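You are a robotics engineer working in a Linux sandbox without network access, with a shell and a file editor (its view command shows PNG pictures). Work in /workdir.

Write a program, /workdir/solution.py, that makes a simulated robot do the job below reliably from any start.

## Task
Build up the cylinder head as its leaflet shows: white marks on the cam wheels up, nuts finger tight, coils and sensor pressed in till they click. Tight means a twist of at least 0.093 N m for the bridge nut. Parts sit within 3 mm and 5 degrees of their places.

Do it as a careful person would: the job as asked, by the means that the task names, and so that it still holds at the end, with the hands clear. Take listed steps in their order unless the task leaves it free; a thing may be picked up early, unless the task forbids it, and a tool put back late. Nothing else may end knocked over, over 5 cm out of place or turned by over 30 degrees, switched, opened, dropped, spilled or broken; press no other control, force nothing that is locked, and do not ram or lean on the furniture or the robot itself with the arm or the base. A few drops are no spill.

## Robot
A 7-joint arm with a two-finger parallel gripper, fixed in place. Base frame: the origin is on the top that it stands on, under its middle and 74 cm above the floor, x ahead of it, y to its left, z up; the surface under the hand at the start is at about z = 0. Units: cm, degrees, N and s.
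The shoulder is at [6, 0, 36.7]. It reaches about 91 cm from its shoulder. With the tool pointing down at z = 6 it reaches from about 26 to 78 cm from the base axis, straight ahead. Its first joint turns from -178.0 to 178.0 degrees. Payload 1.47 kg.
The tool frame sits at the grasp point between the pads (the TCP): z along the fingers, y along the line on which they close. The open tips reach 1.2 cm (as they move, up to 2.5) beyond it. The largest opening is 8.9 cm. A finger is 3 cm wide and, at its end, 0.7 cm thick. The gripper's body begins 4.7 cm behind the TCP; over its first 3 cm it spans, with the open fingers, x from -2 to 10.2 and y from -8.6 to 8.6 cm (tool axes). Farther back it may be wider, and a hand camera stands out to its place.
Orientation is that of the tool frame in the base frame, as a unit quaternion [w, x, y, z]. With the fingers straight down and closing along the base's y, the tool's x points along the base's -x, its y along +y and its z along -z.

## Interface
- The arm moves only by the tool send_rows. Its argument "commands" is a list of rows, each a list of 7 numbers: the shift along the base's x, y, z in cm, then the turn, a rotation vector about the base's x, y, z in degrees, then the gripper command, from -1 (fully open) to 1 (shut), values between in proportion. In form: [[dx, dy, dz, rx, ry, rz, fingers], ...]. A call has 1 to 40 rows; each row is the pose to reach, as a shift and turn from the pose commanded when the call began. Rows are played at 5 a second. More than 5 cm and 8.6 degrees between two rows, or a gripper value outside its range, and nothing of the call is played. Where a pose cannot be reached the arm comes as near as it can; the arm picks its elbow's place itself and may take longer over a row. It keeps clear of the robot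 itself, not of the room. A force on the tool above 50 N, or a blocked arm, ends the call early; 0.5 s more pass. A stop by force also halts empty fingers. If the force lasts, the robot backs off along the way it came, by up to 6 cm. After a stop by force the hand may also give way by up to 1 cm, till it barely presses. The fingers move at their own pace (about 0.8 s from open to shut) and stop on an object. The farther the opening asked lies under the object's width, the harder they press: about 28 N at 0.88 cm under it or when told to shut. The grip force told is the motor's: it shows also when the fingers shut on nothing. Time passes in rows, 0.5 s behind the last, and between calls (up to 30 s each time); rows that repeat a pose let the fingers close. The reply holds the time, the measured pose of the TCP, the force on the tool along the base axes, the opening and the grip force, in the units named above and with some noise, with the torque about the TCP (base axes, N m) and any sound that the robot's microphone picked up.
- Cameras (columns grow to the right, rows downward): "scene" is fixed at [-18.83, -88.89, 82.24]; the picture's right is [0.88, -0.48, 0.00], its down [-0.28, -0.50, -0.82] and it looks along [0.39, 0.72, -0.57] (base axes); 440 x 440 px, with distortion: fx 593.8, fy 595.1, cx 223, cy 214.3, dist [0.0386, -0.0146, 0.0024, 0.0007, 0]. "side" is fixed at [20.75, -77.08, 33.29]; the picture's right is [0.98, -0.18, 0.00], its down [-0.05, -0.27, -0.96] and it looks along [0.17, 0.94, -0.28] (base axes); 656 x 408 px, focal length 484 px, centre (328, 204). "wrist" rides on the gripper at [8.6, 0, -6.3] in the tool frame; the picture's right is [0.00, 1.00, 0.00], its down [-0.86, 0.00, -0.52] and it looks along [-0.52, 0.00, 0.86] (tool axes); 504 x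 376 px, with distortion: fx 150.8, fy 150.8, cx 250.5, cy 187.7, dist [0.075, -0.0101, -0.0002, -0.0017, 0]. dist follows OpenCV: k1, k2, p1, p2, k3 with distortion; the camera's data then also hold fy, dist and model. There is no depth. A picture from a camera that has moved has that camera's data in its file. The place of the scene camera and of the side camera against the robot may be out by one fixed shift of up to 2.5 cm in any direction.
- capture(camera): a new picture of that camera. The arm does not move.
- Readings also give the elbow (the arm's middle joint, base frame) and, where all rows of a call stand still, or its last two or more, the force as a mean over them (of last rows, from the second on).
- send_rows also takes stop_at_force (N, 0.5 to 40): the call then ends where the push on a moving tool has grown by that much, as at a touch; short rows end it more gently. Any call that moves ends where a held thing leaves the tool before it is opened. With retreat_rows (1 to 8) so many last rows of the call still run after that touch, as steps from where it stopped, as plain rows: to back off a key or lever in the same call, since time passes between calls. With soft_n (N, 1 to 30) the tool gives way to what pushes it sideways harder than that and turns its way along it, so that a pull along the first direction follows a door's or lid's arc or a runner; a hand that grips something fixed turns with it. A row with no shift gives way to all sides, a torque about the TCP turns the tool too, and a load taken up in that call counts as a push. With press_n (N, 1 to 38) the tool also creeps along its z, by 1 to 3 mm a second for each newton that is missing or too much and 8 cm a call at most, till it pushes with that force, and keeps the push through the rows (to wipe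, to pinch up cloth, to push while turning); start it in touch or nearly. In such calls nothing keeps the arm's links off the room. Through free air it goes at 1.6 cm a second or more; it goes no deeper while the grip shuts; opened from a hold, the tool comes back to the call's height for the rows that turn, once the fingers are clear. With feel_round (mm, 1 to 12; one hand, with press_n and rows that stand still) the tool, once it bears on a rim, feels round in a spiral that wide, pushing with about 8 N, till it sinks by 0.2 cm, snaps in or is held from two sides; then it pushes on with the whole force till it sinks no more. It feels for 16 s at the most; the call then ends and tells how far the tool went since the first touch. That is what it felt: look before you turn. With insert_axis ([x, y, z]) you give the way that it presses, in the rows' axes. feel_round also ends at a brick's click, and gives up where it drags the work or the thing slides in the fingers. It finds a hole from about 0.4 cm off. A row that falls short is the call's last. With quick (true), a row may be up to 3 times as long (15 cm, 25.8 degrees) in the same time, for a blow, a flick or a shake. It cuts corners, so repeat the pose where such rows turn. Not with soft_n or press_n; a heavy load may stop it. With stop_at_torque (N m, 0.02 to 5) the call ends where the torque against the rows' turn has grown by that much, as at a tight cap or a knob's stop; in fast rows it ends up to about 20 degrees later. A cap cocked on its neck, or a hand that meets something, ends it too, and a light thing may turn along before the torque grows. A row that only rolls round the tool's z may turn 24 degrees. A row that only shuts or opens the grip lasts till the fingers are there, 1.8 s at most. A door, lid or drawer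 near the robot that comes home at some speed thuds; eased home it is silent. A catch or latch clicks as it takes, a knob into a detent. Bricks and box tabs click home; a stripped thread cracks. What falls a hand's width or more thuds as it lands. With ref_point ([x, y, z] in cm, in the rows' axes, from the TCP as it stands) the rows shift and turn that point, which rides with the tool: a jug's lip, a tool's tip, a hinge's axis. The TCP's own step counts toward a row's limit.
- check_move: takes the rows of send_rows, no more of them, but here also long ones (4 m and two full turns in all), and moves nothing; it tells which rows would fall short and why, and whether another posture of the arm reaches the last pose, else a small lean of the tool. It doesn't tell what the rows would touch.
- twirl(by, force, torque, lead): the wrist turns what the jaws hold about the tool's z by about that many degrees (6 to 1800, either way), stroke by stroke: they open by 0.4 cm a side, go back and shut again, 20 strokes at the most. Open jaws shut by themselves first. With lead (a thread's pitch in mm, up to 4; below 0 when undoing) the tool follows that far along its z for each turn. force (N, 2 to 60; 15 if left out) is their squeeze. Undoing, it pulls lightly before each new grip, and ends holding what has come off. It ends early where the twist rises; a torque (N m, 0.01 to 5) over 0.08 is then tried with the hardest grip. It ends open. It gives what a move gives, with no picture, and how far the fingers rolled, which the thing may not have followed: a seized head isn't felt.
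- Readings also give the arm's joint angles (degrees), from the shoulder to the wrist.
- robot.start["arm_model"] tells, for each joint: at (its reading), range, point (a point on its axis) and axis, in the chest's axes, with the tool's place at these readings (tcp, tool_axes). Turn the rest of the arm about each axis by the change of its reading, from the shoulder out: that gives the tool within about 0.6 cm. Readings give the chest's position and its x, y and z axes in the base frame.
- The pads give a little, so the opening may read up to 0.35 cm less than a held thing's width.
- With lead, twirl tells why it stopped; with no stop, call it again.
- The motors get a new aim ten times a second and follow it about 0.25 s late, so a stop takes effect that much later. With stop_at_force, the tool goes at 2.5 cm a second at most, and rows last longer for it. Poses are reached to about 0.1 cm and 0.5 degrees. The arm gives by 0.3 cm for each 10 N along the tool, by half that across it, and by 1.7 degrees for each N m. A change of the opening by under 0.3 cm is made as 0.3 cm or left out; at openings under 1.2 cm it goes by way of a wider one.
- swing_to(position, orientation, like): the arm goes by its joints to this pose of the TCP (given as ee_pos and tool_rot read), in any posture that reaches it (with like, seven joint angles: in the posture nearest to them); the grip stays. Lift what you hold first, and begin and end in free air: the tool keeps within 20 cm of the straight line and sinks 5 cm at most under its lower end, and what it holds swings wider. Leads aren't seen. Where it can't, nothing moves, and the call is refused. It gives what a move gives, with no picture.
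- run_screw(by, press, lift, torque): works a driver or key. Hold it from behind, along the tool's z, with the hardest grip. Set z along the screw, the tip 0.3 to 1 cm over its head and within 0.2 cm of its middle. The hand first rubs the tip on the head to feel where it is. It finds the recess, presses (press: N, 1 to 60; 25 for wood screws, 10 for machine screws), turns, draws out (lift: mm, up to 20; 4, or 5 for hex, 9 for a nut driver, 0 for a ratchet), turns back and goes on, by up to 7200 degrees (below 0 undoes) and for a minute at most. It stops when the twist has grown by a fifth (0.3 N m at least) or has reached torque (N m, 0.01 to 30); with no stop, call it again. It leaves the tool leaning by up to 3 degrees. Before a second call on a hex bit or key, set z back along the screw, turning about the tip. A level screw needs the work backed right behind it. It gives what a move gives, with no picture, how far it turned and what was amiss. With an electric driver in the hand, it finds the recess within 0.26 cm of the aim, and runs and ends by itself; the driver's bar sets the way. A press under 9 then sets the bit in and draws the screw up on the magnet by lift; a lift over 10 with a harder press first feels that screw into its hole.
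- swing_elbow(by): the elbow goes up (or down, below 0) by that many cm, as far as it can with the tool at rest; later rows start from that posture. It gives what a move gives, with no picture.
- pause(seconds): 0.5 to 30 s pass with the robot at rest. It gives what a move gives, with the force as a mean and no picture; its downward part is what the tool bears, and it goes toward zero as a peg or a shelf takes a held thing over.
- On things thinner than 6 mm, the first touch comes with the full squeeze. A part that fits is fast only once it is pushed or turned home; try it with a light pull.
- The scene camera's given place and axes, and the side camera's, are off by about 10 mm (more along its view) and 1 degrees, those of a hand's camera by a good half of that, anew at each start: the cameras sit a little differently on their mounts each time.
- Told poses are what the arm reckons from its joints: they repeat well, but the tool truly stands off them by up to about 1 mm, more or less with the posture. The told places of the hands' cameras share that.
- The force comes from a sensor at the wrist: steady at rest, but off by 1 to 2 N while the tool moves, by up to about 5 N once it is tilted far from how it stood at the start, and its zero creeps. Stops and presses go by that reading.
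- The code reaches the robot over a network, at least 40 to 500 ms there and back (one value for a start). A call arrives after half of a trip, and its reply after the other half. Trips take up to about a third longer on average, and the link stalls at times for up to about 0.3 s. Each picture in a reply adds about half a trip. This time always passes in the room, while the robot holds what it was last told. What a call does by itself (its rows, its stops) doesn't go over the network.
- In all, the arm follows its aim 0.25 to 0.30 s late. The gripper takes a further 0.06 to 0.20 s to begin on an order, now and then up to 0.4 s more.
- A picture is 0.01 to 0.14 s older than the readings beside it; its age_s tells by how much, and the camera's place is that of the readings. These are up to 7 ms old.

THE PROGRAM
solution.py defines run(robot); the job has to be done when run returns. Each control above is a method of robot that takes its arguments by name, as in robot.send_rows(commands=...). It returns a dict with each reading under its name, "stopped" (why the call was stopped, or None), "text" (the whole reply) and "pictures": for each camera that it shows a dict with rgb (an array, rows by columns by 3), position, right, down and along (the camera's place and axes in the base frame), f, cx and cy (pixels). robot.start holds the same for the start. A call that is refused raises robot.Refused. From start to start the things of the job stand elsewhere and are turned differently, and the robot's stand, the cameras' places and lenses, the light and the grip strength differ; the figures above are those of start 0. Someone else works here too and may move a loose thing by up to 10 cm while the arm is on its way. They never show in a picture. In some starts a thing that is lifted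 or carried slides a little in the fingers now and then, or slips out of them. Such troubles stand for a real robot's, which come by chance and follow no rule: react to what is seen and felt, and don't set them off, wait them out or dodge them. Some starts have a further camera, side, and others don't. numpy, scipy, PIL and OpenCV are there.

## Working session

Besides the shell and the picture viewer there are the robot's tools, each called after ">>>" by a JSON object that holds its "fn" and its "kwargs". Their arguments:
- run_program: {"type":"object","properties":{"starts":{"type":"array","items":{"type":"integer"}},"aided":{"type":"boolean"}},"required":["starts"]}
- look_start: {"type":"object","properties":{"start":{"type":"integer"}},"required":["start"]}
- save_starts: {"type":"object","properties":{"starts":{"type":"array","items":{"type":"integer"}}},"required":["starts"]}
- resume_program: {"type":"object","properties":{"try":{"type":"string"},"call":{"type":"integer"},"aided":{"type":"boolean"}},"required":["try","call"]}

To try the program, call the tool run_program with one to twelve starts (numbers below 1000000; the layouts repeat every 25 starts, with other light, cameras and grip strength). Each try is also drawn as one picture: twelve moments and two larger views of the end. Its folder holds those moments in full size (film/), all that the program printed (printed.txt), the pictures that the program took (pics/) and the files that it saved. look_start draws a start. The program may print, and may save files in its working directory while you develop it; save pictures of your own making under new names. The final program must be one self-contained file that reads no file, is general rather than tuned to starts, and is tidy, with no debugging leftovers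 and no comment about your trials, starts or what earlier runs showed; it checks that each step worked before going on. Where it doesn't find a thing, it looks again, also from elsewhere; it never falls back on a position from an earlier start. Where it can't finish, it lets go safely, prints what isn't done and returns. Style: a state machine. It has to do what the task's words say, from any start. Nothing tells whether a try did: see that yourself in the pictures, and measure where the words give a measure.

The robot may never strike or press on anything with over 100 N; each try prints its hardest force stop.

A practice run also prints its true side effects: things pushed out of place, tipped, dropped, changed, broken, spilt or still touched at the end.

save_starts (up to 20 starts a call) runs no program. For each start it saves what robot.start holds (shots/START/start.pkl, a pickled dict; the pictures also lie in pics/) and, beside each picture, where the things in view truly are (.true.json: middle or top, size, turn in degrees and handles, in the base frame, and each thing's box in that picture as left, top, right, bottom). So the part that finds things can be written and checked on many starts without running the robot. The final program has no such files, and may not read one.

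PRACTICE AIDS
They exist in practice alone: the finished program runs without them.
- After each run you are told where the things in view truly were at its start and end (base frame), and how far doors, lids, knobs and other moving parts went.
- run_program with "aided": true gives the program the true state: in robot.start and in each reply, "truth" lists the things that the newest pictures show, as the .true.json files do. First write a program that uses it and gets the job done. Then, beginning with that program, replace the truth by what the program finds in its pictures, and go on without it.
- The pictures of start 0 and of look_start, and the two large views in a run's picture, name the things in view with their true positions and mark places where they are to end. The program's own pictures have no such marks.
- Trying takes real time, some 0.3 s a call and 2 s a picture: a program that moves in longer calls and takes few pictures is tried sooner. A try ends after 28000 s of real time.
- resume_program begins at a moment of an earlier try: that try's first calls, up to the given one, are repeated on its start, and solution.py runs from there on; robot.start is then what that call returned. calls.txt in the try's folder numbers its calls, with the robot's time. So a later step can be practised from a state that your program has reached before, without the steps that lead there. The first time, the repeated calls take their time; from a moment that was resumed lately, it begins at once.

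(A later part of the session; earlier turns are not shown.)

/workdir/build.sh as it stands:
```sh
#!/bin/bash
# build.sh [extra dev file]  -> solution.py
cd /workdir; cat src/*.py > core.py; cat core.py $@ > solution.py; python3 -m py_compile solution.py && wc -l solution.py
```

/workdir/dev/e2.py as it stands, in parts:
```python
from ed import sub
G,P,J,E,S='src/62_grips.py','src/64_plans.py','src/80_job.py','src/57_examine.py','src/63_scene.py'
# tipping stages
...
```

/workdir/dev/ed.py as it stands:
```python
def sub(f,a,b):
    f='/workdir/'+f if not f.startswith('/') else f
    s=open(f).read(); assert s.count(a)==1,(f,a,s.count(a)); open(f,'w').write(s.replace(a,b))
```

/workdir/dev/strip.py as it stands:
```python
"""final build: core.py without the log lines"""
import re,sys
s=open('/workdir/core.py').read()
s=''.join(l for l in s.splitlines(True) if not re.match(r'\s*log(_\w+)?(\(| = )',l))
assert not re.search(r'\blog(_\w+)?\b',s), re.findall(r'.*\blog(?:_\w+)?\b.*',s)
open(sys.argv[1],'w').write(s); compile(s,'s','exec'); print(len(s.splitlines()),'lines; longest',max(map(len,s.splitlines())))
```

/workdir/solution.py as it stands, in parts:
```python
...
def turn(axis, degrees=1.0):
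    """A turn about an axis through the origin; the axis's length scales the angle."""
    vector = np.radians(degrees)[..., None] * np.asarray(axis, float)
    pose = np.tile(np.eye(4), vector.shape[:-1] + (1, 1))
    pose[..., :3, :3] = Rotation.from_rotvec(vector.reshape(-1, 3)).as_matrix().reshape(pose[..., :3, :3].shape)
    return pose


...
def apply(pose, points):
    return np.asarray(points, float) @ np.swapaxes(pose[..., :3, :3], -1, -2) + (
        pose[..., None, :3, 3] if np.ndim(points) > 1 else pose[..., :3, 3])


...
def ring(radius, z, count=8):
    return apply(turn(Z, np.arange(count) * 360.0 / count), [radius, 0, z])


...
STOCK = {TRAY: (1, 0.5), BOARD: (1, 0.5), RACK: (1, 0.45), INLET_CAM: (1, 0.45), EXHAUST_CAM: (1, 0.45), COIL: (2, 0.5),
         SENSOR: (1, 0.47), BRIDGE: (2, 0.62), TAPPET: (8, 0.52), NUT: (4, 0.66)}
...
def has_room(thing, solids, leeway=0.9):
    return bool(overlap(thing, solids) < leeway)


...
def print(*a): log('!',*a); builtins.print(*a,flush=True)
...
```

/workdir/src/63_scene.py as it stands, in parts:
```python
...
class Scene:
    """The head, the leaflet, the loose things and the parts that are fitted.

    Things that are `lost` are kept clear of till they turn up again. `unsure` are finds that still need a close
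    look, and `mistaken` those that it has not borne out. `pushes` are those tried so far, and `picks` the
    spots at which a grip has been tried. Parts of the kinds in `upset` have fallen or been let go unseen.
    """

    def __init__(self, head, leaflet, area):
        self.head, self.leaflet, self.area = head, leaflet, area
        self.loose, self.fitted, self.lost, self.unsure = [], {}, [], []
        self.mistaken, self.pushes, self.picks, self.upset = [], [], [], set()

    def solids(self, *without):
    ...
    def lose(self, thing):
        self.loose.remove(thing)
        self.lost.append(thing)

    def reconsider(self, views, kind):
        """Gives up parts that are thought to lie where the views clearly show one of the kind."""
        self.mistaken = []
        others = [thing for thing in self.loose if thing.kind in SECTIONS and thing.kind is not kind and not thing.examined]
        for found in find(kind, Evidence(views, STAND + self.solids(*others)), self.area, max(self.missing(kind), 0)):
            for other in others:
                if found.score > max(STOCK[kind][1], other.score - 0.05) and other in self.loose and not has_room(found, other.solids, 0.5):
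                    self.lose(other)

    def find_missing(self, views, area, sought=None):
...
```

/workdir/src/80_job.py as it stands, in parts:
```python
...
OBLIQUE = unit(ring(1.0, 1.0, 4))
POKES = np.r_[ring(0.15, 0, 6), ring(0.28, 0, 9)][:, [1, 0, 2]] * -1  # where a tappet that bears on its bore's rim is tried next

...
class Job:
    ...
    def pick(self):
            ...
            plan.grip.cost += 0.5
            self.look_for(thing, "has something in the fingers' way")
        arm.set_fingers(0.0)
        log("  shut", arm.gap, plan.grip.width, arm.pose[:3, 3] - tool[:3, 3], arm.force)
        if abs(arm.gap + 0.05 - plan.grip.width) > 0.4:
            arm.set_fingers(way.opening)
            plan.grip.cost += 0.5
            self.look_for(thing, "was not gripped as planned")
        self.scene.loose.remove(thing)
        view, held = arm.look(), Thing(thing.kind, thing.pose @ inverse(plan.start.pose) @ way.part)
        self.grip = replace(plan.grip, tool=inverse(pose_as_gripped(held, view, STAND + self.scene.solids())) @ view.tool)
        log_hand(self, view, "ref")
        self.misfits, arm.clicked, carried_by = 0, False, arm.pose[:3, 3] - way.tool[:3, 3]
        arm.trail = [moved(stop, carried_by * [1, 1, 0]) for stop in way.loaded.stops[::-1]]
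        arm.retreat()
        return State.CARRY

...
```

```bash
cd /workdir && grep -n "" runs/042_start135/log.txt | sed -n 1,175p | cut -c1-170 | grep -v -E "hand (now|ref)" | head -170; cat dev/x_tip.py
```

```text
1:SURVEY #0 t0 cpu0 m87
2:head 0.75 [48.0 15.68] -134.90 [0.21 0.51 -0.69] [0.83 -0.01 -0.23]
3:  scene 26 tap:0.84 coi:0.84 cam:0.69 inl:0.75 exh:0.75 coi:0.73 sen:0.79 bri:0.81 tap:0.88 nut:0.81
4:CHOOSE #86 t132 cpu38 m233
5:XX want bridge 0 now 1.00 T[0.14 -0.14 0.03]t0
6:  plan 10 bridge [32.9 39.1 1.07] STAGE t50 h0.0 3.48 w 2.00 lean 0 50
7:PICK #86 t132 cpu39 m233
8:  confirm 0.93 0.98 [32.9 39.1 1.07] [0.01 -0.05 0.00] T[0.13 -0.09 0.03]t0
9:  confirm 0.88 0.99 [32.9 39.0 1.08] [-0.02 -0.05 0.00] T[0.15 -0.04 0.02]t0
10:  shut 2.02 2.00 [-0.01 -0.02 0.02] [-0.60 -0.70 1.10]
12:CARRY #110 t200 cpu39 m233
14:SET_DOWN #115 t206 cpu39 m233
16:  down [0.06 0.01 0.18] stopped in row 12: the force on the tool changed by as much as was asked; the commanded pose now lies on the row's line, as far along as the to
17:CHOOSE #131 t234 cpu39 m233
18:SEARCH #131 t234 cpu39 m233
19:  scene 5 tap:0.84 coi:0.84 cam:0.69 inl:0.75 exh:0.75 coi:0.73 sen:0.79 bri:0.75 tap:0.88 nut:0.81
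20:CHOOSE #149 t260 cpu40 m233
21:EXAMINE #149 t260 cpu40 m233
22:  first 90.00 0.92 [0.13 0.02 -0.09]
23:  examined bridge 5 tilt 90.00 score 0.95 [38.4 38.2 0.98] T[-0.01 -0.05 0.02]t90
24:CHOOSE #190 t338 cpu42 m233
25:XX want bridge -1 now 0.00 T[-0.01 -0.05 0.02]t90
26:  plan 10 bridge [38.4 38.2 0.98] STAGE t140 h0.0 3.52 w 2.00 lean 0 50
27:PICK #190 t338 cpu42 m233
28:  confirm 0.74 0.57 [38.2 38.0 0.98] [-0.18 -0.16 0.00] T[0.17 0.11 0.02]t90
29:  confirm 0.75 0.76 [38.3 38.0 0.98] [0.04 0.01 0.00] T[0.13 0.10 0.02]t90
30:  shut 2.09 2.00 [-0.05 0.00 -0.02] [0.00 0.00 0.30]
32:CARRY #212 t372 cpu43 m233
34:SET_DOWN #217 t377 cpu43 m233
36:  down [0.01 0.03 -0.06] stopped in row 14: the force on the tool changed by as much as was asked; the commanded pose now lies on the row's line, as far along as the t
37:CHOOSE #233 t406 cpu43 m233
38:SEARCH #233 t406 cpu43 m233
39:  scene 5 tap:0.84 coi:0.84 cam:0.69 inl:0.75 exh:0.75 coi:0.73 sen:0.79 bri:0.81 tap:0.88 nut:0.81
40:CHOOSE #251 t431 cpu44 m233
41:EXAMINE #251 t431 cpu44 m233
42:  first 0.00 0.49 [0.05 -0.06 0.00]
43:  examined bridge 5 tilt 180.00 score 0.07 [38.0 38.4 1.07] T[0.75 -0.60 2.22]t140
44:! examine: no bridge is where one seemed to be
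45:RECOVER #292 t512 cpu47 m233
46:CHOOSE #294 t515 cpu47 m233
47:SEARCH #294 t515 cpu47 m233
48:  scene 5 tap:0.84 coi:0.84 cam:0.69 inl:0.75 exh:0.75 coi:0.73 sen:0.79 bri:0.81 tap:0.88 nut:0.81
49:CHOOSE #311 t543 cpu48 m233
50:EXAMINE #311 t543 cpu48 m233
51:  first 180.00 0.51 [0.05 -0.09 -0.00]
52:  examined bridge 5 tilt 180.00 score 0.81 [41.0 31.6 1.07] T[-2.15 6.22 2.23]t140
53:CHOOSE #352 t624 cpu50 m233
54:XX want bridge 0 now -1.00 T[-2.15 6.22 2.23]t140
55:  plan 10 bridge [41.0 31.6 1.07] STAGE t130 h0.0 3.50 w 2.00 lean 0 50
56:PICK #352 t624 cpu50 m233
57:  confirm 0.89 0.93 [40.9 31.6 1.07] [-0.04 0.00 0.00] T[-2.11 6.21 2.22]t140
58:  confirm 0.83 0.92 [40.9 31.6 1.07] [-0.00 -0.03 0.00] T[-2.11 6.25 2.22]t140
59:  shut 2.02 2.00 [-0.01 0.03 -0.01] [-0.20 -0.50 0.70]
61:CARRY #374 t659 cpu51 m233
63:SET_DOWN #379 t665 cpu51 m233
65:  down [0.03 0.02 0.01] stopped in row 13: the force on the tool changed by as much as was asked; the commanded pose now lies on the row's line, as far along as the to
66:CHOOSE #395 t694 cpu51 m233
67:SEARCH #395 t694 cpu51 m233
68:  scene 5 tap:0.84 coi:0.84 cam:0.69 inl:0.75 exh:0.75 coi:0.73 sen:0.79 bri:0.81(-1) tap:0.88 nut:0.81
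69:CHOOSE #413 t720 cpu52 m233
70:SEARCH #413 t720 cpu52 m233
71:  scene 13 tap:0.84 coi:0.84 cam:0.69 inl:0.75 exh:0.75 coi:0.73 sen:0.79 bri:0.81(-1) tap:0.88 nut:0.81
72:CHOOSE #439 t759 cpu54 m233
73:SEARCH #439 t759 cpu54 m233
74:  scene 27 tap:0.84 coi:0.84 cam:0.69 inl:0.75 exh:0.75 coi:0.73 sen:0.79 bri:0.81(-1) tap:0.88 nut:0.81
75:CHOOSE #486 t835 cpu59 m233
76:XX want bridge 1 now 1.00 T[0.15 -0.23 0.03]t0
77:  plan 10 bridge [53.9 55.3 1.07] STAGE t0 h0.0 2.31 w 2.00 lean 0 0
78:PICK #486 t835 cpu59 m233
79:  confirm 0.86 0.98 [53.9 55.3 1.07] [0.03 -0.06 0.00] T[0.12 -0.17 0.03]t0
80:  confirm 0.84 0.99 [53.9 55.2 1.07] [-0.01 -0.02 0.00] T[0.13 -0.14 0.03]t0
81:  shut 2.02 2.00 [0.02 -0.03 -0.03] [-0.10 -0.40 -0.20]
83:CARRY #512 t882 cpu60 m233
85:SET_DOWN #516 t886 cpu60 m233
87:  down [-0.04 -0.05 0.00] stopped in row 12: the force on the tool changed by as much as was asked; the commanded pose now lies on the row's line, as far along as the 
88:CHOOSE #530 t908 cpu60 m233
89:XX want bridge 0 now 1.00 T[0.12 0.02 1.73]t0
90:  plan 10 bridge [53.5 42.6 1.07] STAGE t50 h0.0 3.51 w 2.00 lean 0 50
91:PICK #530 t908 cpu60 m233
92:  confirm 0.91 0.98 [53.5 42.6 1.07] [-0.02 0.01 0.00] T[0.04 -0.19 0.03]t0
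93:  confirm 0.85 0.99 [53.4 42.5 1.07] [-0.03 -0.07 0.00] T[0.07 -0.12 0.03]t0
94:  shut 2.02 2.00 [-0.11 0.02 -0.00] [0.30 -0.10 0.00]
96:CARRY #551 t940 cpu61 m233
98:SET_DOWN #556 t945 cpu61 m233
100:  down [0.01 -0.04 -0.00] stopped in row 13: the force on the tool changed by as much as was asked; the commanded pose now lies on the row's line, as far along as the
101:CHOOSE #572 t973 cpu61 m233
102:SEARCH #572 t973 cpu61 m233
103:  scene 5 tap:0.84 coi:0.84 cam:0.69 inl:0.75 exh:0.75 coi:0.73 sen:0.79 bri:0.74(-1) tap:0.88 nut:0.81
104:CHOOSE #589 t996 cpu62 m233
105:EXAMINE #589 t996 cpu62 m233
106:  first 90.00 0.98 [0.25 0.13 -0.09]
107:  examined bridge 5 tilt 90.00 score 0.95 [53.2 43.1 0.98] T[0.03 -0.17 0.02]t90
108:CHOOSE #629 t1075 cpu64 m233
109:SEARCH #629 t1075 cpu64 m233
110:  scene 13 tap:0.84 coi:0.84 cam:0.69 inl:0.75 exh:0.75 coi:0.73 sen:0.79 bri:0.95(-1) tap:0.88 nut:0.81
111:CHOOSE #654 t1116 cpu66 m233
112:SEARCH #654 t1116 cpu66 m233
113:  scene 27 tap:0.84 coi:0.84 cam:0.69 inl:0.75 exh:0.75 coi:0.73 sen:0.79 bri:0.95(-1) tap:0.88 nut:0.81
114:CHOOSE #699 t1186 cpu70 m233
115:XX want bridge 1 now 0.00 T[0.03 -0.17 0.02]t90
116:  plan 10 bridge [53.2 43.1 0.98] STAGE t40 h0.0 3.61 w 2.00 lean 0 50
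117:PICK #699 t1186 cpu70 m233
118:  confirm 0.77 0.65 [53.0 42.9 0.98] [-0.20 -0.15 0.00] T[0.22 -0.03 0.02]t90
119:  confirm 0.75 0.76 [53.0 42.9 0.98] [0.03 0.01 0.00] T[0.19 -0.04 0.02]t90
120:  shut 2.12 2.00 [0.06 0.03 -0.02] [-0.20 -0.70 -0.20]
122:CARRY #721 t1225 cpu70 m233
124:SET_DOWN #727 t1233 cpu71 m233
126:  down [0.02 -0.01 -0.08] stopped in row 14: the force on the tool changed by as much as was asked; the commanded pose now lies on the row's line, as far along as the
127:CHOOSE #743 t1262 cpu71 m233
128:SEARCH #743 t1262 cpu71 m233
129:  scene 5 tap:0.84 coi:0.84 cam:0.69 inl:0.75 exh:0.75 coi:0.73 sen:0.79 bri:0.88(-1) tap:0.88 nut:0.81
130:CHOOSE #760 t1286 cpu72 m233
131:EXAMINE #760 t1286 cpu72 m233
132:  first 0.00 0.50 [-0.01 -0.05 0.00]
133:  examined bridge 5 tilt 0.00 score 0.89 [52.8 43.1 1.07] T[0.13 -0.07 0.03]t0
134:CHOOSE #800 t1361 cpu74 m233
135:SEARCH #800 t1361 cpu74 m233
136:  scene 13 tap:0.84 coi:0.84 cam:0.69 inl:0.75 exh:0.75 coi:0.73 sen:0.79 bri:0.89(-1) tap:0.88 nut:0.81
137:CHOOSE #825 t1399 cpu76 m233
138:SEARCH #825 t1399 cpu76 m233
139:  scene 27 tap:0.84 coi:0.84 cam:0.69 inl:0.75 exh:0.75 coi:0.73 sen:0.79 bri:0.89(-1) tap:0.88 nut:0.81
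140:CHOOSE #873 t1470 cpu81 m233
141:XX want nut 0 now 1.00 T[-0.08 -0.10 0.02]t0
142:XX no plan
143:XX want nut 1 now 1.00 T[-0.08 -0.10 0.02]t0
144:  plan 12 nut [35.2 -28.1 0.68] STAGE t0 h0.0 2.41 w 1.40 lean 0 0
145:PICK #873 t1470 cpu81 m233
146:  confirm 0.65 0.93 [35.2 -28.1 0.68] [0.01 -0.00 0.00] T[-0.10 -0.10 0.02]t0
147:  confirm 0.71 0.86 [35.1 -28.0 0.68] [-0.06 0.06 0.00] T[-0.04 -0.16 0.02]t0
148:  shut 1.40 1.40 [0.01 -0.07 0.03] [0.00 -0.60 -0.10]
150:CARRY #896 t1510 cpu81 m233
152:SET_DOWN #901 t1515 cpu82 m233
154:  down [0.05 0.03 0.01] stopped in row 13: the force on the tool changed by as much as was asked; the commanded pose now lies on the row's line, as far along as the t
155:CHOOSE #911 t1533 cpu82 m233
156:  plan 0 tappet [42.8 -4.48 1.30]  1.23 w 2.80 lean 0 0
157:PICK #911 t1533 cpu82 m233
158:  confirm 0.94 0.98 [42.8 -4.54 1.30] [-0.02 -0.06 0.00] T[-0.06 -0.06 0.00]t0
159:  confirm 0.94 1.00 [42.7 -4.51 1.30] [-0.02 0.03 0.00] T[-0.04 -0.09 0.00]t0
160:  shut 2.81 2.80 [-0.03 0.01 -0.02] [0.00 -0.60 -0.10]
162:CARRY #933 t1568 cpu82 m233
164:INSERT #938 t1575 cpu83 m233
167:  head 0.60 [-0.09 -0.15 -0.03] T[0.05 -0.17 0.05]t0
168:XX off [0.12 0.07 0.00]
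169:  lowered True 0.81 [-0.20 -0.50 -0.50] 2.81
170:  poked [-0.00 -0.15 -0.00] 0.87 [-0.30 -0.50 -0.20]
171:  poked [-0.13 -0.08 -0.00] -0.04 [0.20 -0.40 -0.60]
172:CHECK #970 t1622 cpu83 m233
173:  head 0.80 [-0.05 -0.11 -0.05] T[0.05 -0.17 0.05]t0
174:  check 1 0.87 [-0.01 -0.04 -0.17] 0.00 T[0.02 -0.16 0.00]t0
175:READ_MARKS #972 t1623 cpu83 m233
class XJob(Job):
    script=[(BRIDGE,0),(BRIDGE,-1),(BRIDGE,0),(BRIDGE,1),(BRIDGE,0),(BRIDGE,1),(NUT,0),(NUT,1),'coil','coil']
    at=None; rnd=np.random.default_rng(3); force=False
    def choose(self):
        global stages_of
        sc=self.scene
        self.setbacks=0
        if sc.unsure or self.quest and (not self.quest.rounds or sc.missing(self.quest.kind) and self.quest.rounds<3): return super().choose()
        if self.script:
            item=self.script[0]; self.script=self.script[1:]; self.quest=None
            if item=='coil':
                self.seat=SEATS[16]; up=[t for t in sc.parts(COIL) if t.pose[2,2]>0.9]
                if not up: return self.choose()
                t=up[0]; st,en=source_place(sc,t),seat_place(sc,self.seat,None); g,c=best_grip(st,en,[g for g in grips_of(COIL) if g.fits])
                if not g: return self.choose()
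                self.plan=Transfer(t,g,st,en,c); self.force=True; log_plan(self); return State.PICK
            kind,up=item; self.seat=next(s for s in SEATS if s.kind is kind)
            t=min(sc.parts(kind),key=lambda t:-t.examined*100+abs(length(t.middle)-45))
            log('XX want',kind.name,up,'now',t.pose[2,2],log_truth(self,t))
            real=stages_of; want=[s for s in real(kind) if round(s.rest.pose[2,2])==up]
            stages_of=lambda k:want
            try: self.plan=staged_transfer(sc,t,source_place(sc,t),grips_of(kind),None)
            finally: stages_of=real
            if not self.plan: log('XX no plan'); return self.choose()
            log_plan(self); return State.PICK
        if sum(s.kind is TAPPET for s in sc.fitted)>=6: return State.FINISH
        return super().choose()
    def carry(self):
        if self.force: self.force=False; self.misfits=5
        return super().carry()
    def locate_head(self,views):
        p=super().locate_head(views)
        if self.grip:
            off=apply(turn(Z,self.rnd.uniform(0,360)),[self.rnd.uniform(.12,.22),0,0]); log('XX off',off); p=moved(p,off)
        return p
def run(robot):
    guarded(XJob(Counting(robot)),State.SURVEY)
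```

```bash
cd /workdir/dev && python3 - <<'E'
from ed import sub
sub('src/80_job.py','''        self.scene.loose.remove(thing)
        view, held''','''        self.scene.loose.remove(thing)
        self.scene.mistaken.clear()
        view, held''')
sub('src/63_scene.py','''look, and `mistaken` those that it has not borne out. `pushes` are those tried so far, and `picks` the
    spots at which a grip has been tried. Parts of the kinds in `upset` have fallen or been let go unseen.''','''look, and `mistaken` those that it has not borne out since the last pick. `pushes` are those tried so far, and
    `picks` the spots at which a grip has been tried. Parts of the kinds in `upset` have fallen or been let go unseen.''')
E
cd /workdir && cat src/00_head.py src/10_geometry.py src/20_robot.py
```

```text
"""Builds up a cylinder head as its leaflet shows.

The job is a state machine (see Job). It surveys the bench with the wrist camera, measures the head and
the camera's mounting, and then fits the parts in the leaflet's order. Each part is looked at again before
it is gripped, is checked in the fingers and at its seat, and is set down and gripped anew where the first
grip does not allow fitting it. Units: cm, degrees, N.
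"""
import itertools
import re
from contextlib import contextmanager, suppress
from dataclasses import dataclass, field, replace
from enum import Enum, auto
from functools import cached_property, lru_cache

import cv2
import numpy as np
from scipy.spatial import ConvexHull
from scipy.spatial.transform import Rotation

X, Y, Z = np.eye(3)


# ---------------------------------------------------------------------------------------------------------
# Poses (4 x 4 matrices, or stacks of them) and solids
# ---------------------------------------------------------------------------------------------------------

def shift(x=0.0, y=0.0, z=0.0):
    x, y, z = np.broadcast_arrays(x, y, z)
    pose = np.tile(np.eye(4), x.shape + (1, 1))
    pose[..., :3, 3] = np.stack([x, y, z], -1)
    return pose


def turn(axis, degrees=1.0):
    """A turn about an axis through the origin; the axis's length scales the angle."""
    vector = np.radians(degrees)[..., None] * np.asarray(axis, float)
    pose = np.tile(np.eye(4), vector.shape[:-1] + (1, 1))
    pose[..., :3, :3] = Rotation.from_rotvec(vector.reshape(-1, 3)).as_matrix().reshape(pose[..., :3, :3].shape)
    return pose


def inverse(pose):
    return np.linalg.inv(pose)


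def apply(pose, points):
    return np.asarray(points, float) @ np.swapaxes(pose[..., :3, :3], -1, -2) + (
        pose[..., None, :3, 3] if np.ndim(points) > 1 else pose[..., :3, 3])


def moved(pose, offset):
    """The pose shifted along the base axes."""
    return shift(*np.moveaxis(np.asarray(offset, float), -1, 0)) @ pose


def circled(pose, point, degrees):
    """The pose turned clockwise, as seen from above, round the upright line through a point."""
    return moved(turn(-Z, degrees) @ moved(pose, -point), point)


def turn_between(start, end):
    """Rotation vector, in degrees about the base axes, that leads from one pose to the other."""
    return Rotation.from_matrix(end[..., :3, :3] @ np.swapaxes(start[..., :3, :3], -1, -2)).as_rotvec(degrees=True)


def blend(start, end, shares):
    """Poses on the straight way between two poses."""
    shares = np.asarray(shares, float)
    poses = turn(turn_between(start, end), shares) @ start
    poses[..., :3, 3] = start[:3, 3] + shares[..., None] * (end[:3, 3] - start[:3, 3])
    return poses


def length(vectors):
    return np.linalg.norm(vectors, axis=-1)


def unit(vectors):
    return vectors / np.maximum(length(vectors), 1e-9)[..., None]


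def wrap(degrees, period=360.0):
    return (degrees + period / 2) % period - period / 2


def heading(vector):
    return np.degrees(np.arctan2(vector[..., 1], vector[..., 0]))


def angle_between(a, b):
    return np.degrees(np.arccos(np.clip(np.sum(unit(a) * unit(b), -1), -1, 1)))


def spread(low, high, step):
    """Evenly spaced values from low to high, at most a step apart."""
    if high - low < 1e-6:
        return np.array([(low + high) / 2])
    return np.linspace(low, high, int(np.ceil((high - low) / step - 1e-6)) + 1)


def product(*axes):
    """All combinations of the given values, as one flat array for each axis."""
    return [values.ravel() for values in np.meshgrid(*axes, indexing="ij")]


@dataclass
class Solid:
    """A box, or a cylinder round its own z axis, centred on its pose."""
    pose: np.ndarray
    half: np.ndarray
    round: bool = False

    @property
    def extent(self):
        """Half the size of the box along the frame's axes that holds it."""
        return np.abs(self.pose[:3, :3]) @ self.half

    def at(self, pose):
        return Solid(pose @ self.pose, self.half, self.round)

    def grown(self, margin):
        return Solid(self.pose, self.half + margin, self.round)

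    def local(self, points):
        return (points - self.pose[:3, 3]) @ self.pose[:3, :3]

    def distance(self, points):
        """Signed distance of the points from the surface."""
        local = np.abs(self.local(points))
        if self.round:
            over = [np.hypot(local[..., 0], local[..., 1]) - self.half[0], local[..., 2] - self.half[2]]
        else:
            over = [local[..., k] - self.half[k] for k in range(3)]
        return np.sqrt(sum(np.maximum(o, 0) ** 2 for o in over)) + np.minimum(np.maximum.reduce(over), 0)

    def entry(self, eye, rays):
        """How many of its own lengths each ray from the eye goes till it meets the solid; infinite if it misses."""
        start, way = self.local(eye), rays @ self.pose[:3, :3] + 1e-9
        near, far = -(np.copysign(self.half, way) + start) / way, (np.copysign(self.half, way) - start) / way
        enter, leave = np.maximum.reduce(near.T), np.minimum.reduce(far.T)
        if self.round:
            a, b = way[:, 0] ** 2 + way[:, 1] ** 2, way[:, :2] @ start[:2]
            root = np.sqrt(np.maximum(b * b - a * (start[:2] @ start[:2] - self.half[0] ** 2), 0))
            enter, leave = np.maximum(enter, (-b - root) / a), np.minimum(leave, (-b + root) / a)
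        return np.where((enter < leave) & (leave > 0), enter, np.inf)

    def edges(self, eye, step):
        """Points on the edges, and on a cylinder's outline as the eye sees it, and the edges' directions there."""
        def inner(half):
            return spread(-half, half, step / 2 if half < step else step)[1:-1]

        if self.round:
            radius, eye = self.half[0], self.local(eye)
            count = max(16, int(2 * np.pi * radius / step))
            rim, rim_z = product(np.arange(count) * 2 * np.pi / count, np.unique([-self.half[2], self.half[2]]))
            opening = np.arccos(min(radius / length(eye[:2] + 1e-9), 1.0))
            side, side_z = product(np.arctan2(eye[1], eye[0]) + np.array([-opening, opening]), inner(self.half[2]))
            angle = np.r_[rim, side]
            points = np.stack([radius * np.cos(angle), radius * np.sin(angle), np.r_[rim_z, side_z]], -1)
            ways = np.r_[np.cross(Z, points[:len(rim)]) / radius, np.tile(Z, (len(side), 1))]
        else:
            lines = [np.stack(product(*[inner(h) if k == axis else np.unique([-h, h]) for k, h in enumerate(self.half)]), -1)
                     for axis in range(3)]
            points, ways = np.concatenate(lines), np.repeat(np.eye(3), [len(line) for line in lines], 0)
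        return apply(self.pose, points), ways @ self.pose[:3, :3].T

    def balls(self, largest=1.5):
        """Rows of (x, y, z, radius): balls that line the solid from within."""
        radius = min(self.half.min(), largest)
        inner = self.half - radius
        if self.round:
            count = max(4, int(np.ceil(2 * np.pi * inner[0] / (1.2 * radius)))) if inner[0] > 0.01 else 1
            angle, z = product(np.arange(count) * 2 * np.pi / count, spread(-inner[2], inner[2], 1.2 * radius))
            centres = np.stack([inner[0] * np.cos(angle), inner[0] * np.sin(angle), z], -1)
        else:
            centres = np.stack(product(*[spread(-h, h, 1.4 * radius) for h in inner]), -1)
            centres = centres[(np.abs(centres) > inner - 1e-6).any(-1)]
        return np.c_[apply(self.pose, centres), np.full(len(centres), radius)]


def box(xs, ys, zs):
    spans = np.array([xs, ys, zs], float)
    return Solid(shift(*spans.mean(1)), np.abs(spans[:, 1] - spans[:, 0]) / 2)


def cylinder(radius, zs, x=0.0, y=0.0):
    return Solid(shift(x, y, np.mean(zs)), np.array([radius, radius, abs(zs[1] - zs[0]) / 2]), True)


def circle(radius, z, x=0.0, y=0.0):
    return cylinder(radius, (z, z), x, y)


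def rod(radius, xs, y=0.0, z=0.0):
    return cylinder(radius, xs).at(shift(0, y, z) @ turn(Y, 90.0))


def lattice(xs=0.0, ys=0.0, zs=0.0):
    return np.stack(product(xs, ys, zs), -1).astype(float)


def ring(radius, z, count=8):
    return apply(turn(Z, np.arange(count) * 360.0 / count), [radius, 0, z])


def placed(solids, pose):
    return [solid.at(pose) for solid in solids]


def hidden(eye, points, solids):
    """Which of the points lie behind a solid, as the eye sees them."""
    covered = np.zeros(len(points), bool)
    if len(points) and solids:
        rays = points - eye
        middles, sizes = np.array([s.pose[:3, 3] for s in solids]) - eye, length(np.array([s.half for s in solids]))
        nearest = np.clip(middles @ rays.T / np.sum(rays ** 2, 1), 0, 1)[..., None] * rays
        for k in np.flatnonzero(length(nearest - middles[:, None]).min(1) < sizes):
            covered |= solids[k].entry(eye, rays) < 1
    return covered


def balls_of(solids):
    return np.concatenate([solid.balls() for solid in solids])


def clearance(centres, radii, solids, enough=6.0):
    """For each set of balls (last but one axis), the least gap to the solids; gaps over `enough` are cut off."""
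    flat = centres.reshape(-1, 3)
    radii = np.broadcast_to(radii, centres.shape[:-1]).ravel()
    gaps = np.full(len(flat), float(enough))
    reach = enough + radii.max(initial=0.0)
    low, high = flat.min(0, initial=np.inf) - reach, flat.max(0, initial=-np.inf) + reach
    for solid in solids:
        middle, extent = solid.pose[:3, 3], solid.extent
        if (middle + extent < low).any() or (middle - extent > high).any():
            continue
        near = np.flatnonzero(np.abs(flat[:, 2] - middle[2]) < extent[2] + reach)
        for axis in (0, 1):
            near = near[np.abs(flat[near, axis] - middle[axis]) < extent[axis] + reach]
        gaps[near] = np.minimum(gaps[near], solid.distance(flat[near]) - radii[near])
    return gaps.reshape(centres.shape[:-1]).min(-1)


# ---------------------------------------------------------------------------------------------------------
# The robot's shape and kinematics
# ---------------------------------------------------------------------------------------------------------

SHOULDER = np.array([6.0, 0.0, 36.7])
UPPER_ARM = np.array([5.25, 0.0, 29.3])
FOREARM = np.array([-7.75, 0.0, 34.25])
WRIST_TO_TCP = np.array([-7.6, 0.0, 24.68])
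JOINT_AXES = (Z, Y, Z, Y, Z, Y, Z)
JOINT_LIMITS = np.array([[-175, 175], [-116, 118], [-175, 175], [-3, 181], [-175, 175], [-95, 178], [-175, 175]])
FULL_GAP = 8.9
POINTING_DOWN = turn(X, 180.0)
CAMERA_MOUNT = shift(8.6, 0, -6.3) @ turn(Y, -31.1) @ turn(Z, 90.0)


def layer(height):
    """The bench and the space over it up to that height."""
    return box((-150, 150), (-150, 150), (-5, height))


BENCH = layer(0.0)
STAND = [box((-13.6, 13.6), (-13.1, 22.1), (7, 10)), cylinder(11.2, (0, 7)), cylinder(3.2, (10, 150), -10, 17),
         cylinder(7.0, (10, 27), 6), cylinder(6.4, (27, 42), 6)]

# Balls (x, y, z, radius) on the links, by the number of the joint that carries them.
LINK_BALLS = {
    1: [(0, 0, 0, 5.6), (0, 5, 0, 5.6), (0, 9, 0, 5.4)],
    2: [(0, 9.5, 5, 4.8), (0, 9, 11.5, 4.8), (0, 4.5, 12, 4.8), (0, 0, 12, 4.8), (0, 0, 18, 4.8), (1.5, 0, 24, 5)],
    4: [(0, 0, 0, 5.2), (0, -4, 0, 5), (0, -8, 0, 4.8), (-4, -8, 1, 4.4), (-7.75, -7, 3, 4.4), (-7.75, -3, 6, 4.4),
        (-7.75, 0, 10, 4.4), (-7.75, 0, 16, 4.4)],
    5: [(0, 0, -13, 4.2), (0, -4, -10, 4.2), (0, -7.5, -6, 4), (0, -8, 0, 4), (0, -4, 0, 4)],
    6: [(0, 0, 0, 4.2), (-4, 0, 0, 4), (-7.6, 0, -0.5, 4), (-7.6, 0, 3, 4), (-7.6, 0, 6.5, 4)],
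}


def tip_reach(gap):
    """How far the finger tips stand beyond the TCP at this opening."""
    return float(np.interp(gap, [0, 0.9, 1.8, 3.1, 4.5, 5.6, 6.7, 7.8, 8.9],
                           [2.45, 2.5, 2.53, 2.48, 2.38, 2.2, 1.96, 1.65, 1.23]))


@lru_cache(maxsize=None)
def finger_solids(gap):
    tip, face = tip_reach(gap), gap / 2
    elbow_y, elbow_z = np.interp(gap, [0, 2.2, 8.9], [4.5, 5.3, 7.8]), np.interp(gap, [0, 2.2, 8.9], [-4.9, -5.3, -7.5])
    link = np.array([0, elbow_y - face - 1.2, elbow_z - tip + 4.8])
    one = [box((-1.55, 1.55), (face, face + 0.7), (tip - 4.3, tip)),
           box((-1.0, 1.0), (face + 0.3, face + 1.3), (tip - 4.3, tip - 1.3)),
           box((-1.3, 1.3), (face, face + 1.9), (tip - 5.6, tip - 4.0)),
           box((-1.1, 1.1), (-0.6, length(link) + 0.9), (-0.8, 0.8)).at(
               shift(0, face + 1.2, tip - 4.8) @ turn(X, np.degrees(np.arctan2(link[2], link[1]))))]
    return one + [solid.at(turn(Z, 180.0)) for solid in one]


PALM = [box((-2.6, 2.6), (-5.3, 5.3), (-10, -4.7)), box((-3.7, 3.7), (-5.3, 5.3), (-16.3, -9.5)),
        box((-5.8, -3.0), (-1.4, 1.4), (-12.7, -8.1))]
CAMERA_BODY = [box((-1.8, 1.8), (-1.6, 1.6), (-2.9, 0.3)).at(CAMERA_MOUNT),
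               box((0, 6.5), (-0.6, 0.6), (-0.6, 0.6)).at(shift(3.3, 0, -12.9) @ turn(Y, -37.0))]


@lru_cache(maxsize=None)
def finger_balls(gap):
    """Balls on the two finger tips and balls on the rest of the hand, in the tool frame."""
    fingers = balls_of(finger_solids(gap))
    tips = fingers[:, 2] > tip_reach(gap) - 3.0
    corners = lattice(BOTH * 1.55, np.outer(BOTH, gap / 2 + np.array([0, 0.7])).ravel(), tip_reach(gap))
    return np.r_[fingers[tips], np.c_[corners, np.zeros(8)]], np.concatenate([fingers[~tips], balls_of(PALM + CAMERA_BODY)])


def link_frames(joints):
    """The frames behind each of the seven joints; the last one is the tool's."""
    offsets = (SHOULDER, 0 * X, 0 * X, UPPER_ARM, FOREARM, 0 * X, WRIST_TO_TCP)
    frames, frame = [], np.eye(4)
    for k in range(7):
        frame = frame @ shift(*offsets[k]) @ turn(JOINT_AXES[k], joints[..., k] + (180.0 if k == 6 else 0.0))
        frames.append(frame)
    return frames


def tool_pose(joints):
    return link_frames(np.asarray(joints, float))[-1]


def postures(tools, rolls):
    """All joint solutions for the tool poses (n) at the given angles of the last joint (m), as (n, 4 m, 7).

    Solutions that do not exist are NaN.
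    """
    hand = tools[:, None, :3, :3] @ turn(Z, 180.0 - rolls)[:, :3, :3]
    reach = tools[:, None, :3, 3] - hand @ WRIST_TO_TCP - SHOULDER
    upper, fore = length(UPPER_ARM), length(FOREARM)
    stretched = np.arctan2(UPPER_ARM[0], UPPER_ARM[2]) - np.arctan2(FOREARM[0], FOREARM[2])
    seen = np.einsum("nmij,nmi->nmj", hand, reach)
    found = []
    with np.errstate(invalid="ignore"):
        q4 = stretched + np.arccos((length(reach) ** 2 - upper ** 2 - fore ** 2) / (2 * upper * fore))
        along = UPPER_ARM[0] * np.sin(q4) + UPPER_ARM[2] * np.cos(q4) + FOREARM[2]
        opening = np.arccos(along / np.hypot(seen[..., 0], seen[..., 2]))
        for side in (1, -1):
            q6 = side * opening - np.arctan2(seen[..., 0], seen[..., 2])
            q5 = np.pi - np.arctan2(seen[..., 1], np.cos(q6) * seen[..., 0] + np.sin(q6) * seen[..., 2])
            c4, s4, c5, s5, c6, s6 = (f(q) for q in (q4, q5, q6) for f in (np.cos, np.sin))
            up = np.stack([c6 * c5 * -s4 - s6 * c4, s5 * s4, s6 * c5 * -s4 + c6 * c4], -1)
            across = np.stack([c6 * s5, c5, s6 * s5], -1)
            up, across = (np.einsum("nmij,nmj->nmi", hand, vector) for vector in (up, across))
            q1, q2 = np.arctan2(up[..., 1], up[..., 0]), np.arccos(np.clip(up[..., 2], -1, 1))
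            q3 = np.arctan2(across[..., 2], -np.cross(across, up)[..., 2])
            for a, b, c in ((q1, q2, q3), (q1 + np.pi, -q2, q3 + np.pi)):
                found.append(np.stack([a, b, c, q4, q5, q6, np.radians(rolls) + 0 * q4], -1))
    joints = np.degrees(np.concatenate(found, 1))
    joints[..., [0, 2, 4, 5]] = wrap(joints[..., [0, 2, 4, 5]])
    return joints


def limit_margin(joints):
    return np.minimum(joints - JOINT_LIMITS[:, 0], JOINT_LIMITS[:, 1] - joints).min(-1)


def posture_cost(joints):
    """Low for postures with the elbow up and room left in each joint; infinite for impossible ones."""
    margin = limit_margin(joints)
    swivel = np.abs(np.sin(np.radians(joints[..., 1])) * np.sin(np.radians(joints[..., 2])))
    cost = (np.abs(joints[..., 2]) / 150 + 1.5 * swivel + np.abs(joints[..., 4]) / 150
            + np.maximum(12 - margin, 0) / 8 + np.maximum(np.abs(joints[..., 6]) - 130, 0) / 60
            + np.maximum(55 - joints[..., 3], 0) / 15)
    return np.where((margin > 2) & (joints[..., 3] > 33), cost, np.inf)


def arm_balls(joints):
    """Centres (..., n, 3) and radii (n) of the balls on the links, and the joint that carries each."""
    frames = link_frames(joints)
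    centres = [apply(frames[k - 1], np.array(balls)[:, :3]) for k, balls in LINK_BALLS.items()]
    radii, carriers = np.array([(ball[3], k) for k, balls in LINK_BALLS.items() for ball in balls]).T
    return np.concatenate(centres, -2), radii, carriers
```

```bash
cd /workdir && cat src/70_arm.py src/75_nut.py src/65_viewpoints.py
```

```text
# ---------------------------------------------------------------------------------------------------------
# Driving the arm
# ---------------------------------------------------------------------------------------------------------

class Setback(Exception):
    """A step did not work out; the job goes on from what is seen and felt then."""


class Refusal(Setback):
    """The robot would not make a move."""


class Arm:
    """Moves the tool to poses in the base frame and keeps the newest readings."""

    def __init__(self, robot):
        self.robot, self.trail, self.clicked = robot, [], False
        self.read(robot.start)
        self.opening = FULL_GAP if self.gap > FULL_GAP - 0.3 else self.gap
        self.camera = Camera(inverse(self.pose) @ camera_pose(robot.start["pictures"]["wrist"]))

    def read(self, reply):
        w, x, y, z = reply["tool_rot"]
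        self.pose = shift(*reply["ee_pos"])
        self.pose[:3, :3] = Rotation.from_quat([x, y, z, w]).as_matrix()
        self.joints, self.force = np.array(reply["joint angles"], float), np.array(reply["ft_force"], float)
        self.torque, self.gap, self.stopped = np.array(reply["torque"], float), reply["finger_gap"], reply.get("stopped")
        self.clicked |= bool(re.search(r"heard.*(snap|click)", reply.get("text", "")))

    def call(self, control, **arguments):
        """Runs one of the robot's controls; tells whether it ran to its end."""
        try:
            self.read(getattr(self.robot, control)(**arguments))
        except self.robot.Refused as refusal:
            raise Refusal(f"{control} was refused: {refusal}") from None
        return not self.stopped

    def rows(self, stops, step):
        """Rows that lead from the first of the stops through the others."""
        poses, first = [], stops[0]
        for start, end in zip(stops, stops[1:]):
            count = max(length(end[:3, 3] - start[:3, 3]) / step, length(turn_between(start, end)) / 8.2, 1)
            poses += list(blend(start, end, spread(0, 1, 1 / count)[1:]))
        fingers = float(np.clip(1 - self.opening / 4.46, -1, 1))
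        return [[*map(float, pose[:3, 3] - first[:3, 3]), *map(float, turn_between(first, pose)), fingers] for pose in poses]

    def line(self, *stops, step=2.5, **options):
        """Goes straight from stop to stop, by `step` a row; tells whether nothing stopped it."""
        for stop in stops:
            while len(rows := self.rows([self.pose, stop], step)) > 40:
                if not self.call("send_rows", commands=rows[:36], **options):
                    return False
            if not self.call("send_rows", commands=rows, **options):
                return False
        return True

    def sweep(self, poses, **options):
        """Goes from the first of the poses through the others in one move; tells whether nothing stopped it."""
        return self.call("send_rows", commands=self.rows(poses, 2.5), **options)

    def go(self, *stops, step=2.5):
        if not self.line(*stops, step=step):
            raise Setback(f"the arm was stopped: {self.stopped}")

    def feel(self, *stops, force=5.0, step=0.2):
        """Goes slowly through the stops till it touches something; tells whether it did."""
        return not self.line(*stops, step=step, stop_at_force=force)

    def get_to(self, target):
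        """Feels its way to a pose; tells whether it got there, or at least nearly, before it touched something."""
        if self.feel(target, force=4, step=0.25):
            log("  short", self.pose[:3, 3] - target[:3, 3], self.force, self.torque)
            if length(self.pose[:3, 3] - target[:3, 3]) > 0.35:
                return False
            self.go(moved(self.pose, 0.12 * Z))
        return True

    def press(self, force):
        """Pushes down harder and harder, till a part clicks home, the force is reached or the tool slides; then eases off.

        The arm yields sideways under the load, which would cock the part, so the tool is steered back each time.
        """
        start = self.pose
        for _ in range(22):
            off = (self.pose - start)[:3, 3]
            if self.clicked or self.force[2] > force or off[2] < -1.5:
                break
            if not self.sweep(moved(self.pose, np.outer(np.linspace(0, 1, 8), -off * [1, 1, 0] - 0.16 * Z))):
                break
            log_last = off, self.force
        log("  push", (self.pose - start)[:3, 3], self.force, self.clicked, locals().get("log_last"))
        for _ in range(4):
            if self.force[2] > 4:
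                self.sweep(moved(self.pose, np.outer(np.linspace(0, 1, 8), 0.03 * self.force[2] * Z)))

    def descend(self, *stops):
        """Goes through the stops with care, and keeps the way back."""
        for stop in stops:
            self.trail.append(self.pose)
            if self.feel(stop, force=8, step=0.5):
                raise Setback(f"the hand was stopped on its way down: {self.stopped}")

    def retreat(self):
        """Goes back up the way that was kept."""
        while self.trail:
            stop = self.trail.pop()
            self.go(stop, step=0.8 if length(stop[:3, 3] - self.pose[:3, 3]) < 5 else 2.0)

    def reaches(self, stops):
        rows = self.rows([self.pose, *stops], 4.5)
        return not self.robot.check_move(commands=rows[::-1][::len(rows) // 40 + 1][::-1]).get("would fall short")

    def stand(self, rows=1, **options):
        return self.sweep([self.pose] * (rows + 1), **options)

    def set_fingers(self, opening):
        if opening != self.opening:
            self.opening = opening
            self.stand(2)

    def rest(self, seconds=0.5):
        self.call("pause", seconds=seconds)

    def align(self, target, tolerance=0.03):
        """Goes with care to a pose in free air and takes out what the arm is off by."""
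        for _ in range(3):
            if self.feel(target, force=8, step=0.3):
                raise Setback(f"the hand was stopped on its way: {self.stopped}")
            self.rest()
            if length(self.pose[:3, 3] - target[:3, 3]) < tolerance and length(turn_between(self.pose, target)) < 0.2:
                break

    def look(self):
        self.rest()
        return View(self.robot.capture(camera="wrist")["pictures"]["wrist"], self.camera, self.gap)

    def hop(self, joints):
        tool = tool_pose(joints)
        x, y, z, w = map(float, Rotation.from_matrix(tool[:3, :3]).as_quat())
        if not self.call("swing_to", position=tool[:3, 3].tolist(), orientation=[w, x, y, z], like=joints.tolist()):
            raise Setback(f"the arm was stopped: {self.stopped}")

    def swing(self, goal, obstacles, load=NO_LOAD):
        """Goes to a posture by hops short enough that the robot keeps to the planned path; tells whether it found one."""
        barred = []
        for longest in (65, 45, 30, 30):
            path = swing_path(self.joints, goal, self.gap, load, obstacles, barred)
            if path is None:
                break
            try:
                for end in path:
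                    start = self.joints
                    for share in spread(0, 1, longest / max(joint_distance(start, end), longest))[1:]:
                        self.hop(start + share * (end - start))
                return True
            except Refusal:
                barred += [np.array([self.joints, end])] * (longest < 65)
        return False


# ---------------------------------------------------------------------------------------------------------
# Screwing a nut on
# ---------------------------------------------------------------------------------------------------------

NUT_TWIST, NUT_PITCH, NUT_TRAVEL = 0.135, 0.125, 0.72
GIVE = 0.015  # how far the arm yields, in cm for each N


class Strokes:
    """Turns a held nut round its stud, stroke by stroke.

    Angles count clockwise from the tool's first pose. `turned` is how far the nut has come along with the fingers.
    """

    def __init__(self, arm, axis, obstacles):
        self.arm, self.axis, self.held_as = arm, axis, moved(arm.pose, -axis)
        self.low, self.high = turning_room(arm.pose, arm.joints, axis, NUT_OPENING, obstacles)
        self.aim, self.turned, self.idle_twist = arm.pose, 0.0, None

    @property
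    def angle(self):
        return -turn_between(self.held_as, self.aim)[2]

    def twist(self):
        """The torque with which the nut resists, in N m, as read at rest."""
        self.arm.rest()
        return self.arm.torque[2] + np.cross(self.arm.pose[:3, 3] - self.axis, self.arm.force)[2] / 100 - (self.idle_twist or 0.0)

    def go(self, angle, **options):
        """Turns the tool, following the thread down if it grips; tells whether nothing stopped it."""
        start, gripping = self.angle, not self.arm.opening
        angles = np.linspace(start, angle, int(abs(angle - start) / 8) + 2)[1:]
        sunk = np.clip((self.turned + gripping * (angles - start)) * NUT_PITCH / 360, 0, NUT_TRAVEL)
        poses = moved(turn(-Z, angles) @ self.held_as, self.axis - np.outer(sunk, Z))
        arrived = self.arm.sweep([self.aim, *poses], **options)
        self.aim = poses[-1] if arrived else self.arm.pose
        self.turned += gripping * (self.angle - start)
        return arrived

    def regrip(self):
        """Takes the nut anew, as many flats back as there is room for."""
        self.arm.set_fingers(NUT_OPENING)
        self.go(max(self.angle - 60 * max((self.angle - self.low + 3) // 60, 1), self.low))
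        self.idle_twist = self.twist() if self.idle_twist is None else self.idle_twist
        self.arm.set_fingers(0.0)

    def tighten(self):
        """Runs the nut down and, where it resists, goes on little by little; tells whether it has taken the full twist."""
        arm, short_turns = self.arm, 0
        self.regrip()
        for _ in range(150):
            if self.angle > self.high - 2:
                self.regrip()
            if arm.gap < 1.0 or self.turned > 1.5 * 360 * NUT_TRAVEL / NUT_PITCH:
                break
            if short_turns:
                self.go(self.angle + 2.5)
                short_turns -= 1
            elif not self.go(self.high, stop_at_torque=0.1):
                short_turns = 16
            twist = self.twist()
            log("  stroke", self.turned, self.angle, twist, arm.force, arm.gap, short_turns, arm.pose[2, 3], arm.joints[[4, 6]])
            if twist > NUT_TWIST and self.turned > 0.5 * 360 * NUT_TRAVEL / NUT_PITCH:
                return True
            short_turns = max(short_turns, 4 * (twist > 0.05))
            self.axis = self.axis + 0.5 * GIVE * arm.force * [1, 1, 0]
        return False


# ---------------------------------------------------------------------------------------------------------
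# Choosing where to look from
# ---------------------------------------------------------------------------------------------------------

def viewpoints(places, yaws, obstacles):
    """Postures that have room, with the tool pointing down over the places and turned by each of the yaws."""
    tools = moved(turn(Z, np.asarray(yaws, float)) @ POINTING_DOWN, places[:, None]).reshape(-1, 4, 4)
    tools = tools[hand_room(tools, FULL_GAP, obstacles) > SWING_MARGIN]
    if not len(tools):
        return np.zeros((0, 7))
    joints, costs = best_postures(tools, obstacles, tries=2)
    return joints[(costs < 1.5) & (arm_room(joints, obstacles) > 1.0)]


def sight(camera, points, blockers):
    """How well a camera at that pose would show the points: 1 from 30 cm straight above, 0 if not at all."""
    local, rays = apply(inverse(camera), points), points - camera[:3, 3]
    framed = (np.abs(local[:, 0]) < 1.3 * local[:, 2]) & (local[:, 1] > -local[:, 2]) & (local[:, 1] < 0.2 * local[:, 2])
    quality = framed * np.minimum(30 / length(rays), 1.3) ** 2 * np.sqrt(np.clip(-unit(rays)[:, 2], 0, 1))
    quality[framed] *= ~hidden(camera[:3, 3], points[framed], blockers)
    return quality


def covering_postures(choices, points, blockers, views, most):
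    """Picks the postures from which the points show best, as far as the views so far leave something to see."""
    sights = np.array([sight(tool_pose(joints) @ CAMERA_MOUNT, points, blockers) for joints in choices])
    unseen = np.exp(-sum((sight(view.pose, points, blockers) for view in views), np.zeros(len(points))))
    chosen = []
    while len(chosen) < min(most, len(choices)):
        gains = (1 - np.exp(-sights)) @ unseen ** 2
        gains[chosen] = 0
        if gains.max() <= 0:
            break
        chosen.append(int(np.argmax(gains)))
        unseen = unseen * np.exp(-sights[chosen[-1]])
    return choices[chosen]


def close_viewpoints(scene, thing, focus, direction, nearest):
    """Visits that show a point of a thing from that direction, the nearest first."""
    place, turns = Place(thing.kind, thing.pose, scene.obstacles()), tool_turns()
    seen = -direction @ (turns @ CAMERA_MOUNT)[:, :3, :3]
    turns = turns[(np.abs(seen[:, 0]) < 0.8 * seen[:, 2]) & (seen[:, 1] > -0.75 * seen[:, 2]) & (seen[:, 1] < 0.3 * seen[:, 2])]
    for distance in nearest + np.array([0.0, 2, 5, 9]):
        eye = focus + distance * direction
        if len(turns) and not hidden(eye, focus[None] + 0.3 * direction, scene.obstacles(thing) + STAND)[0]:
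            tools = moved(turns, eye - (turns @ CAMERA_MOUNT)[:, :3, 3])
            yield from place.visits(tools, FULL_GAP, hand_room(tools, FULL_GAP, place.obstacles + [BENCH]) - 1.0, 3)


def tour(start, stops):
    """The postures in an order that keeps the swings short."""
    left, order = list(stops), [start]
    while left:
        order.append(left.pop(int(np.argmin(joint_distance(np.array(left), order[-1])))))
    return order[1:]
```

```bash
cd /workdir && ./build.sh && python3 dev/strip.py /workdir/solution.py && wc -l solution.py && grep -n "log" solution.py | head; awk 'length>134' solution.py; python3 -m pyflakes solution.py 2>&1 | head; cp -r src src_043; cp solution.py dev/solution_043.py
```

```text
2892 solution.py
2859 lines; longest 140
2859 solution.py
1016:    wooden = cv2.morphologyEx(wooden.reshape(len(axis), -1).astype(np.uint8), cv2.MORPH_OPEN, np.ones((3, 3), np.uint8))
                if found.score > max(STOCK[kind][1], other.score - 0.05) and other in self.loose and not has_room(found, other.solids, 0.5):
python3.13: No module named pyflakes
```

```bash
cd /workdir/dev && python3 - <<'E'
from ed import sub
sub('src/63_scene.py','''            for other in others:
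                if found.score > max(STOCK[kind][1], other.score - 0.05) and other in self.loose and not has_room(found, other.solids, 0.5):
                    self.lose(other)''','''            for other in others:
                likelier = found.score > max(STOCK[kind][1], other.score - 0.05)
                if likelier and other in self.loose and not has_room(found, other.solids, 0.5):
                    self.lose(other)''')
sub('src/80_job.py','''POKES = np.r_[ring(0.15, 0, 6), ring(0.28, 0, 9)][:, [1, 0, 2]] * -1  # where a tappet that bears on its bore's rim is tried next''',
'''POKES = apply(turn(Z, -90.0), np.r_[ring(0.15, 0, 6), ring(0.28, 0, 9)])  # where a tappet that meets the bore's rim is tried next''')
E
cd /workdir && ./build.sh && python3 dev/strip.py /workdir/solution.py && awk 'length>134' solution.py; rm -rf src_043; cp -r src src_043; cp solution.py dev/solution_043.py; python3 -c "
import solution as s; print(s.POKES.round(2)[:7])"; df -h /workdir | tail -1
```

```text
2893 solution.py
2860 lines; longest 134
[[ 0.   -0.15  0.  ]
 [ 0.13 -0.08  0.  ]
 [ 0.13  0.08  0.  ]
 [-0.    0.15  0.  ]
 [-0.13  0.08  0.  ]
 [-0.13 -0.08  0.  ]
 [ 0.   -0.28  0.  ]]
/dev/vda        252G   10G   72G  13% /
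```

```bash
cd /workdir && ls runs | tail -4 && cmp solution.py dev/solution_043.py && wc -l solution.py && grep -c "log" solution.py
```

```text
041_start173
042_start129
042_start135
042_start138
2860 solution.py
1
```

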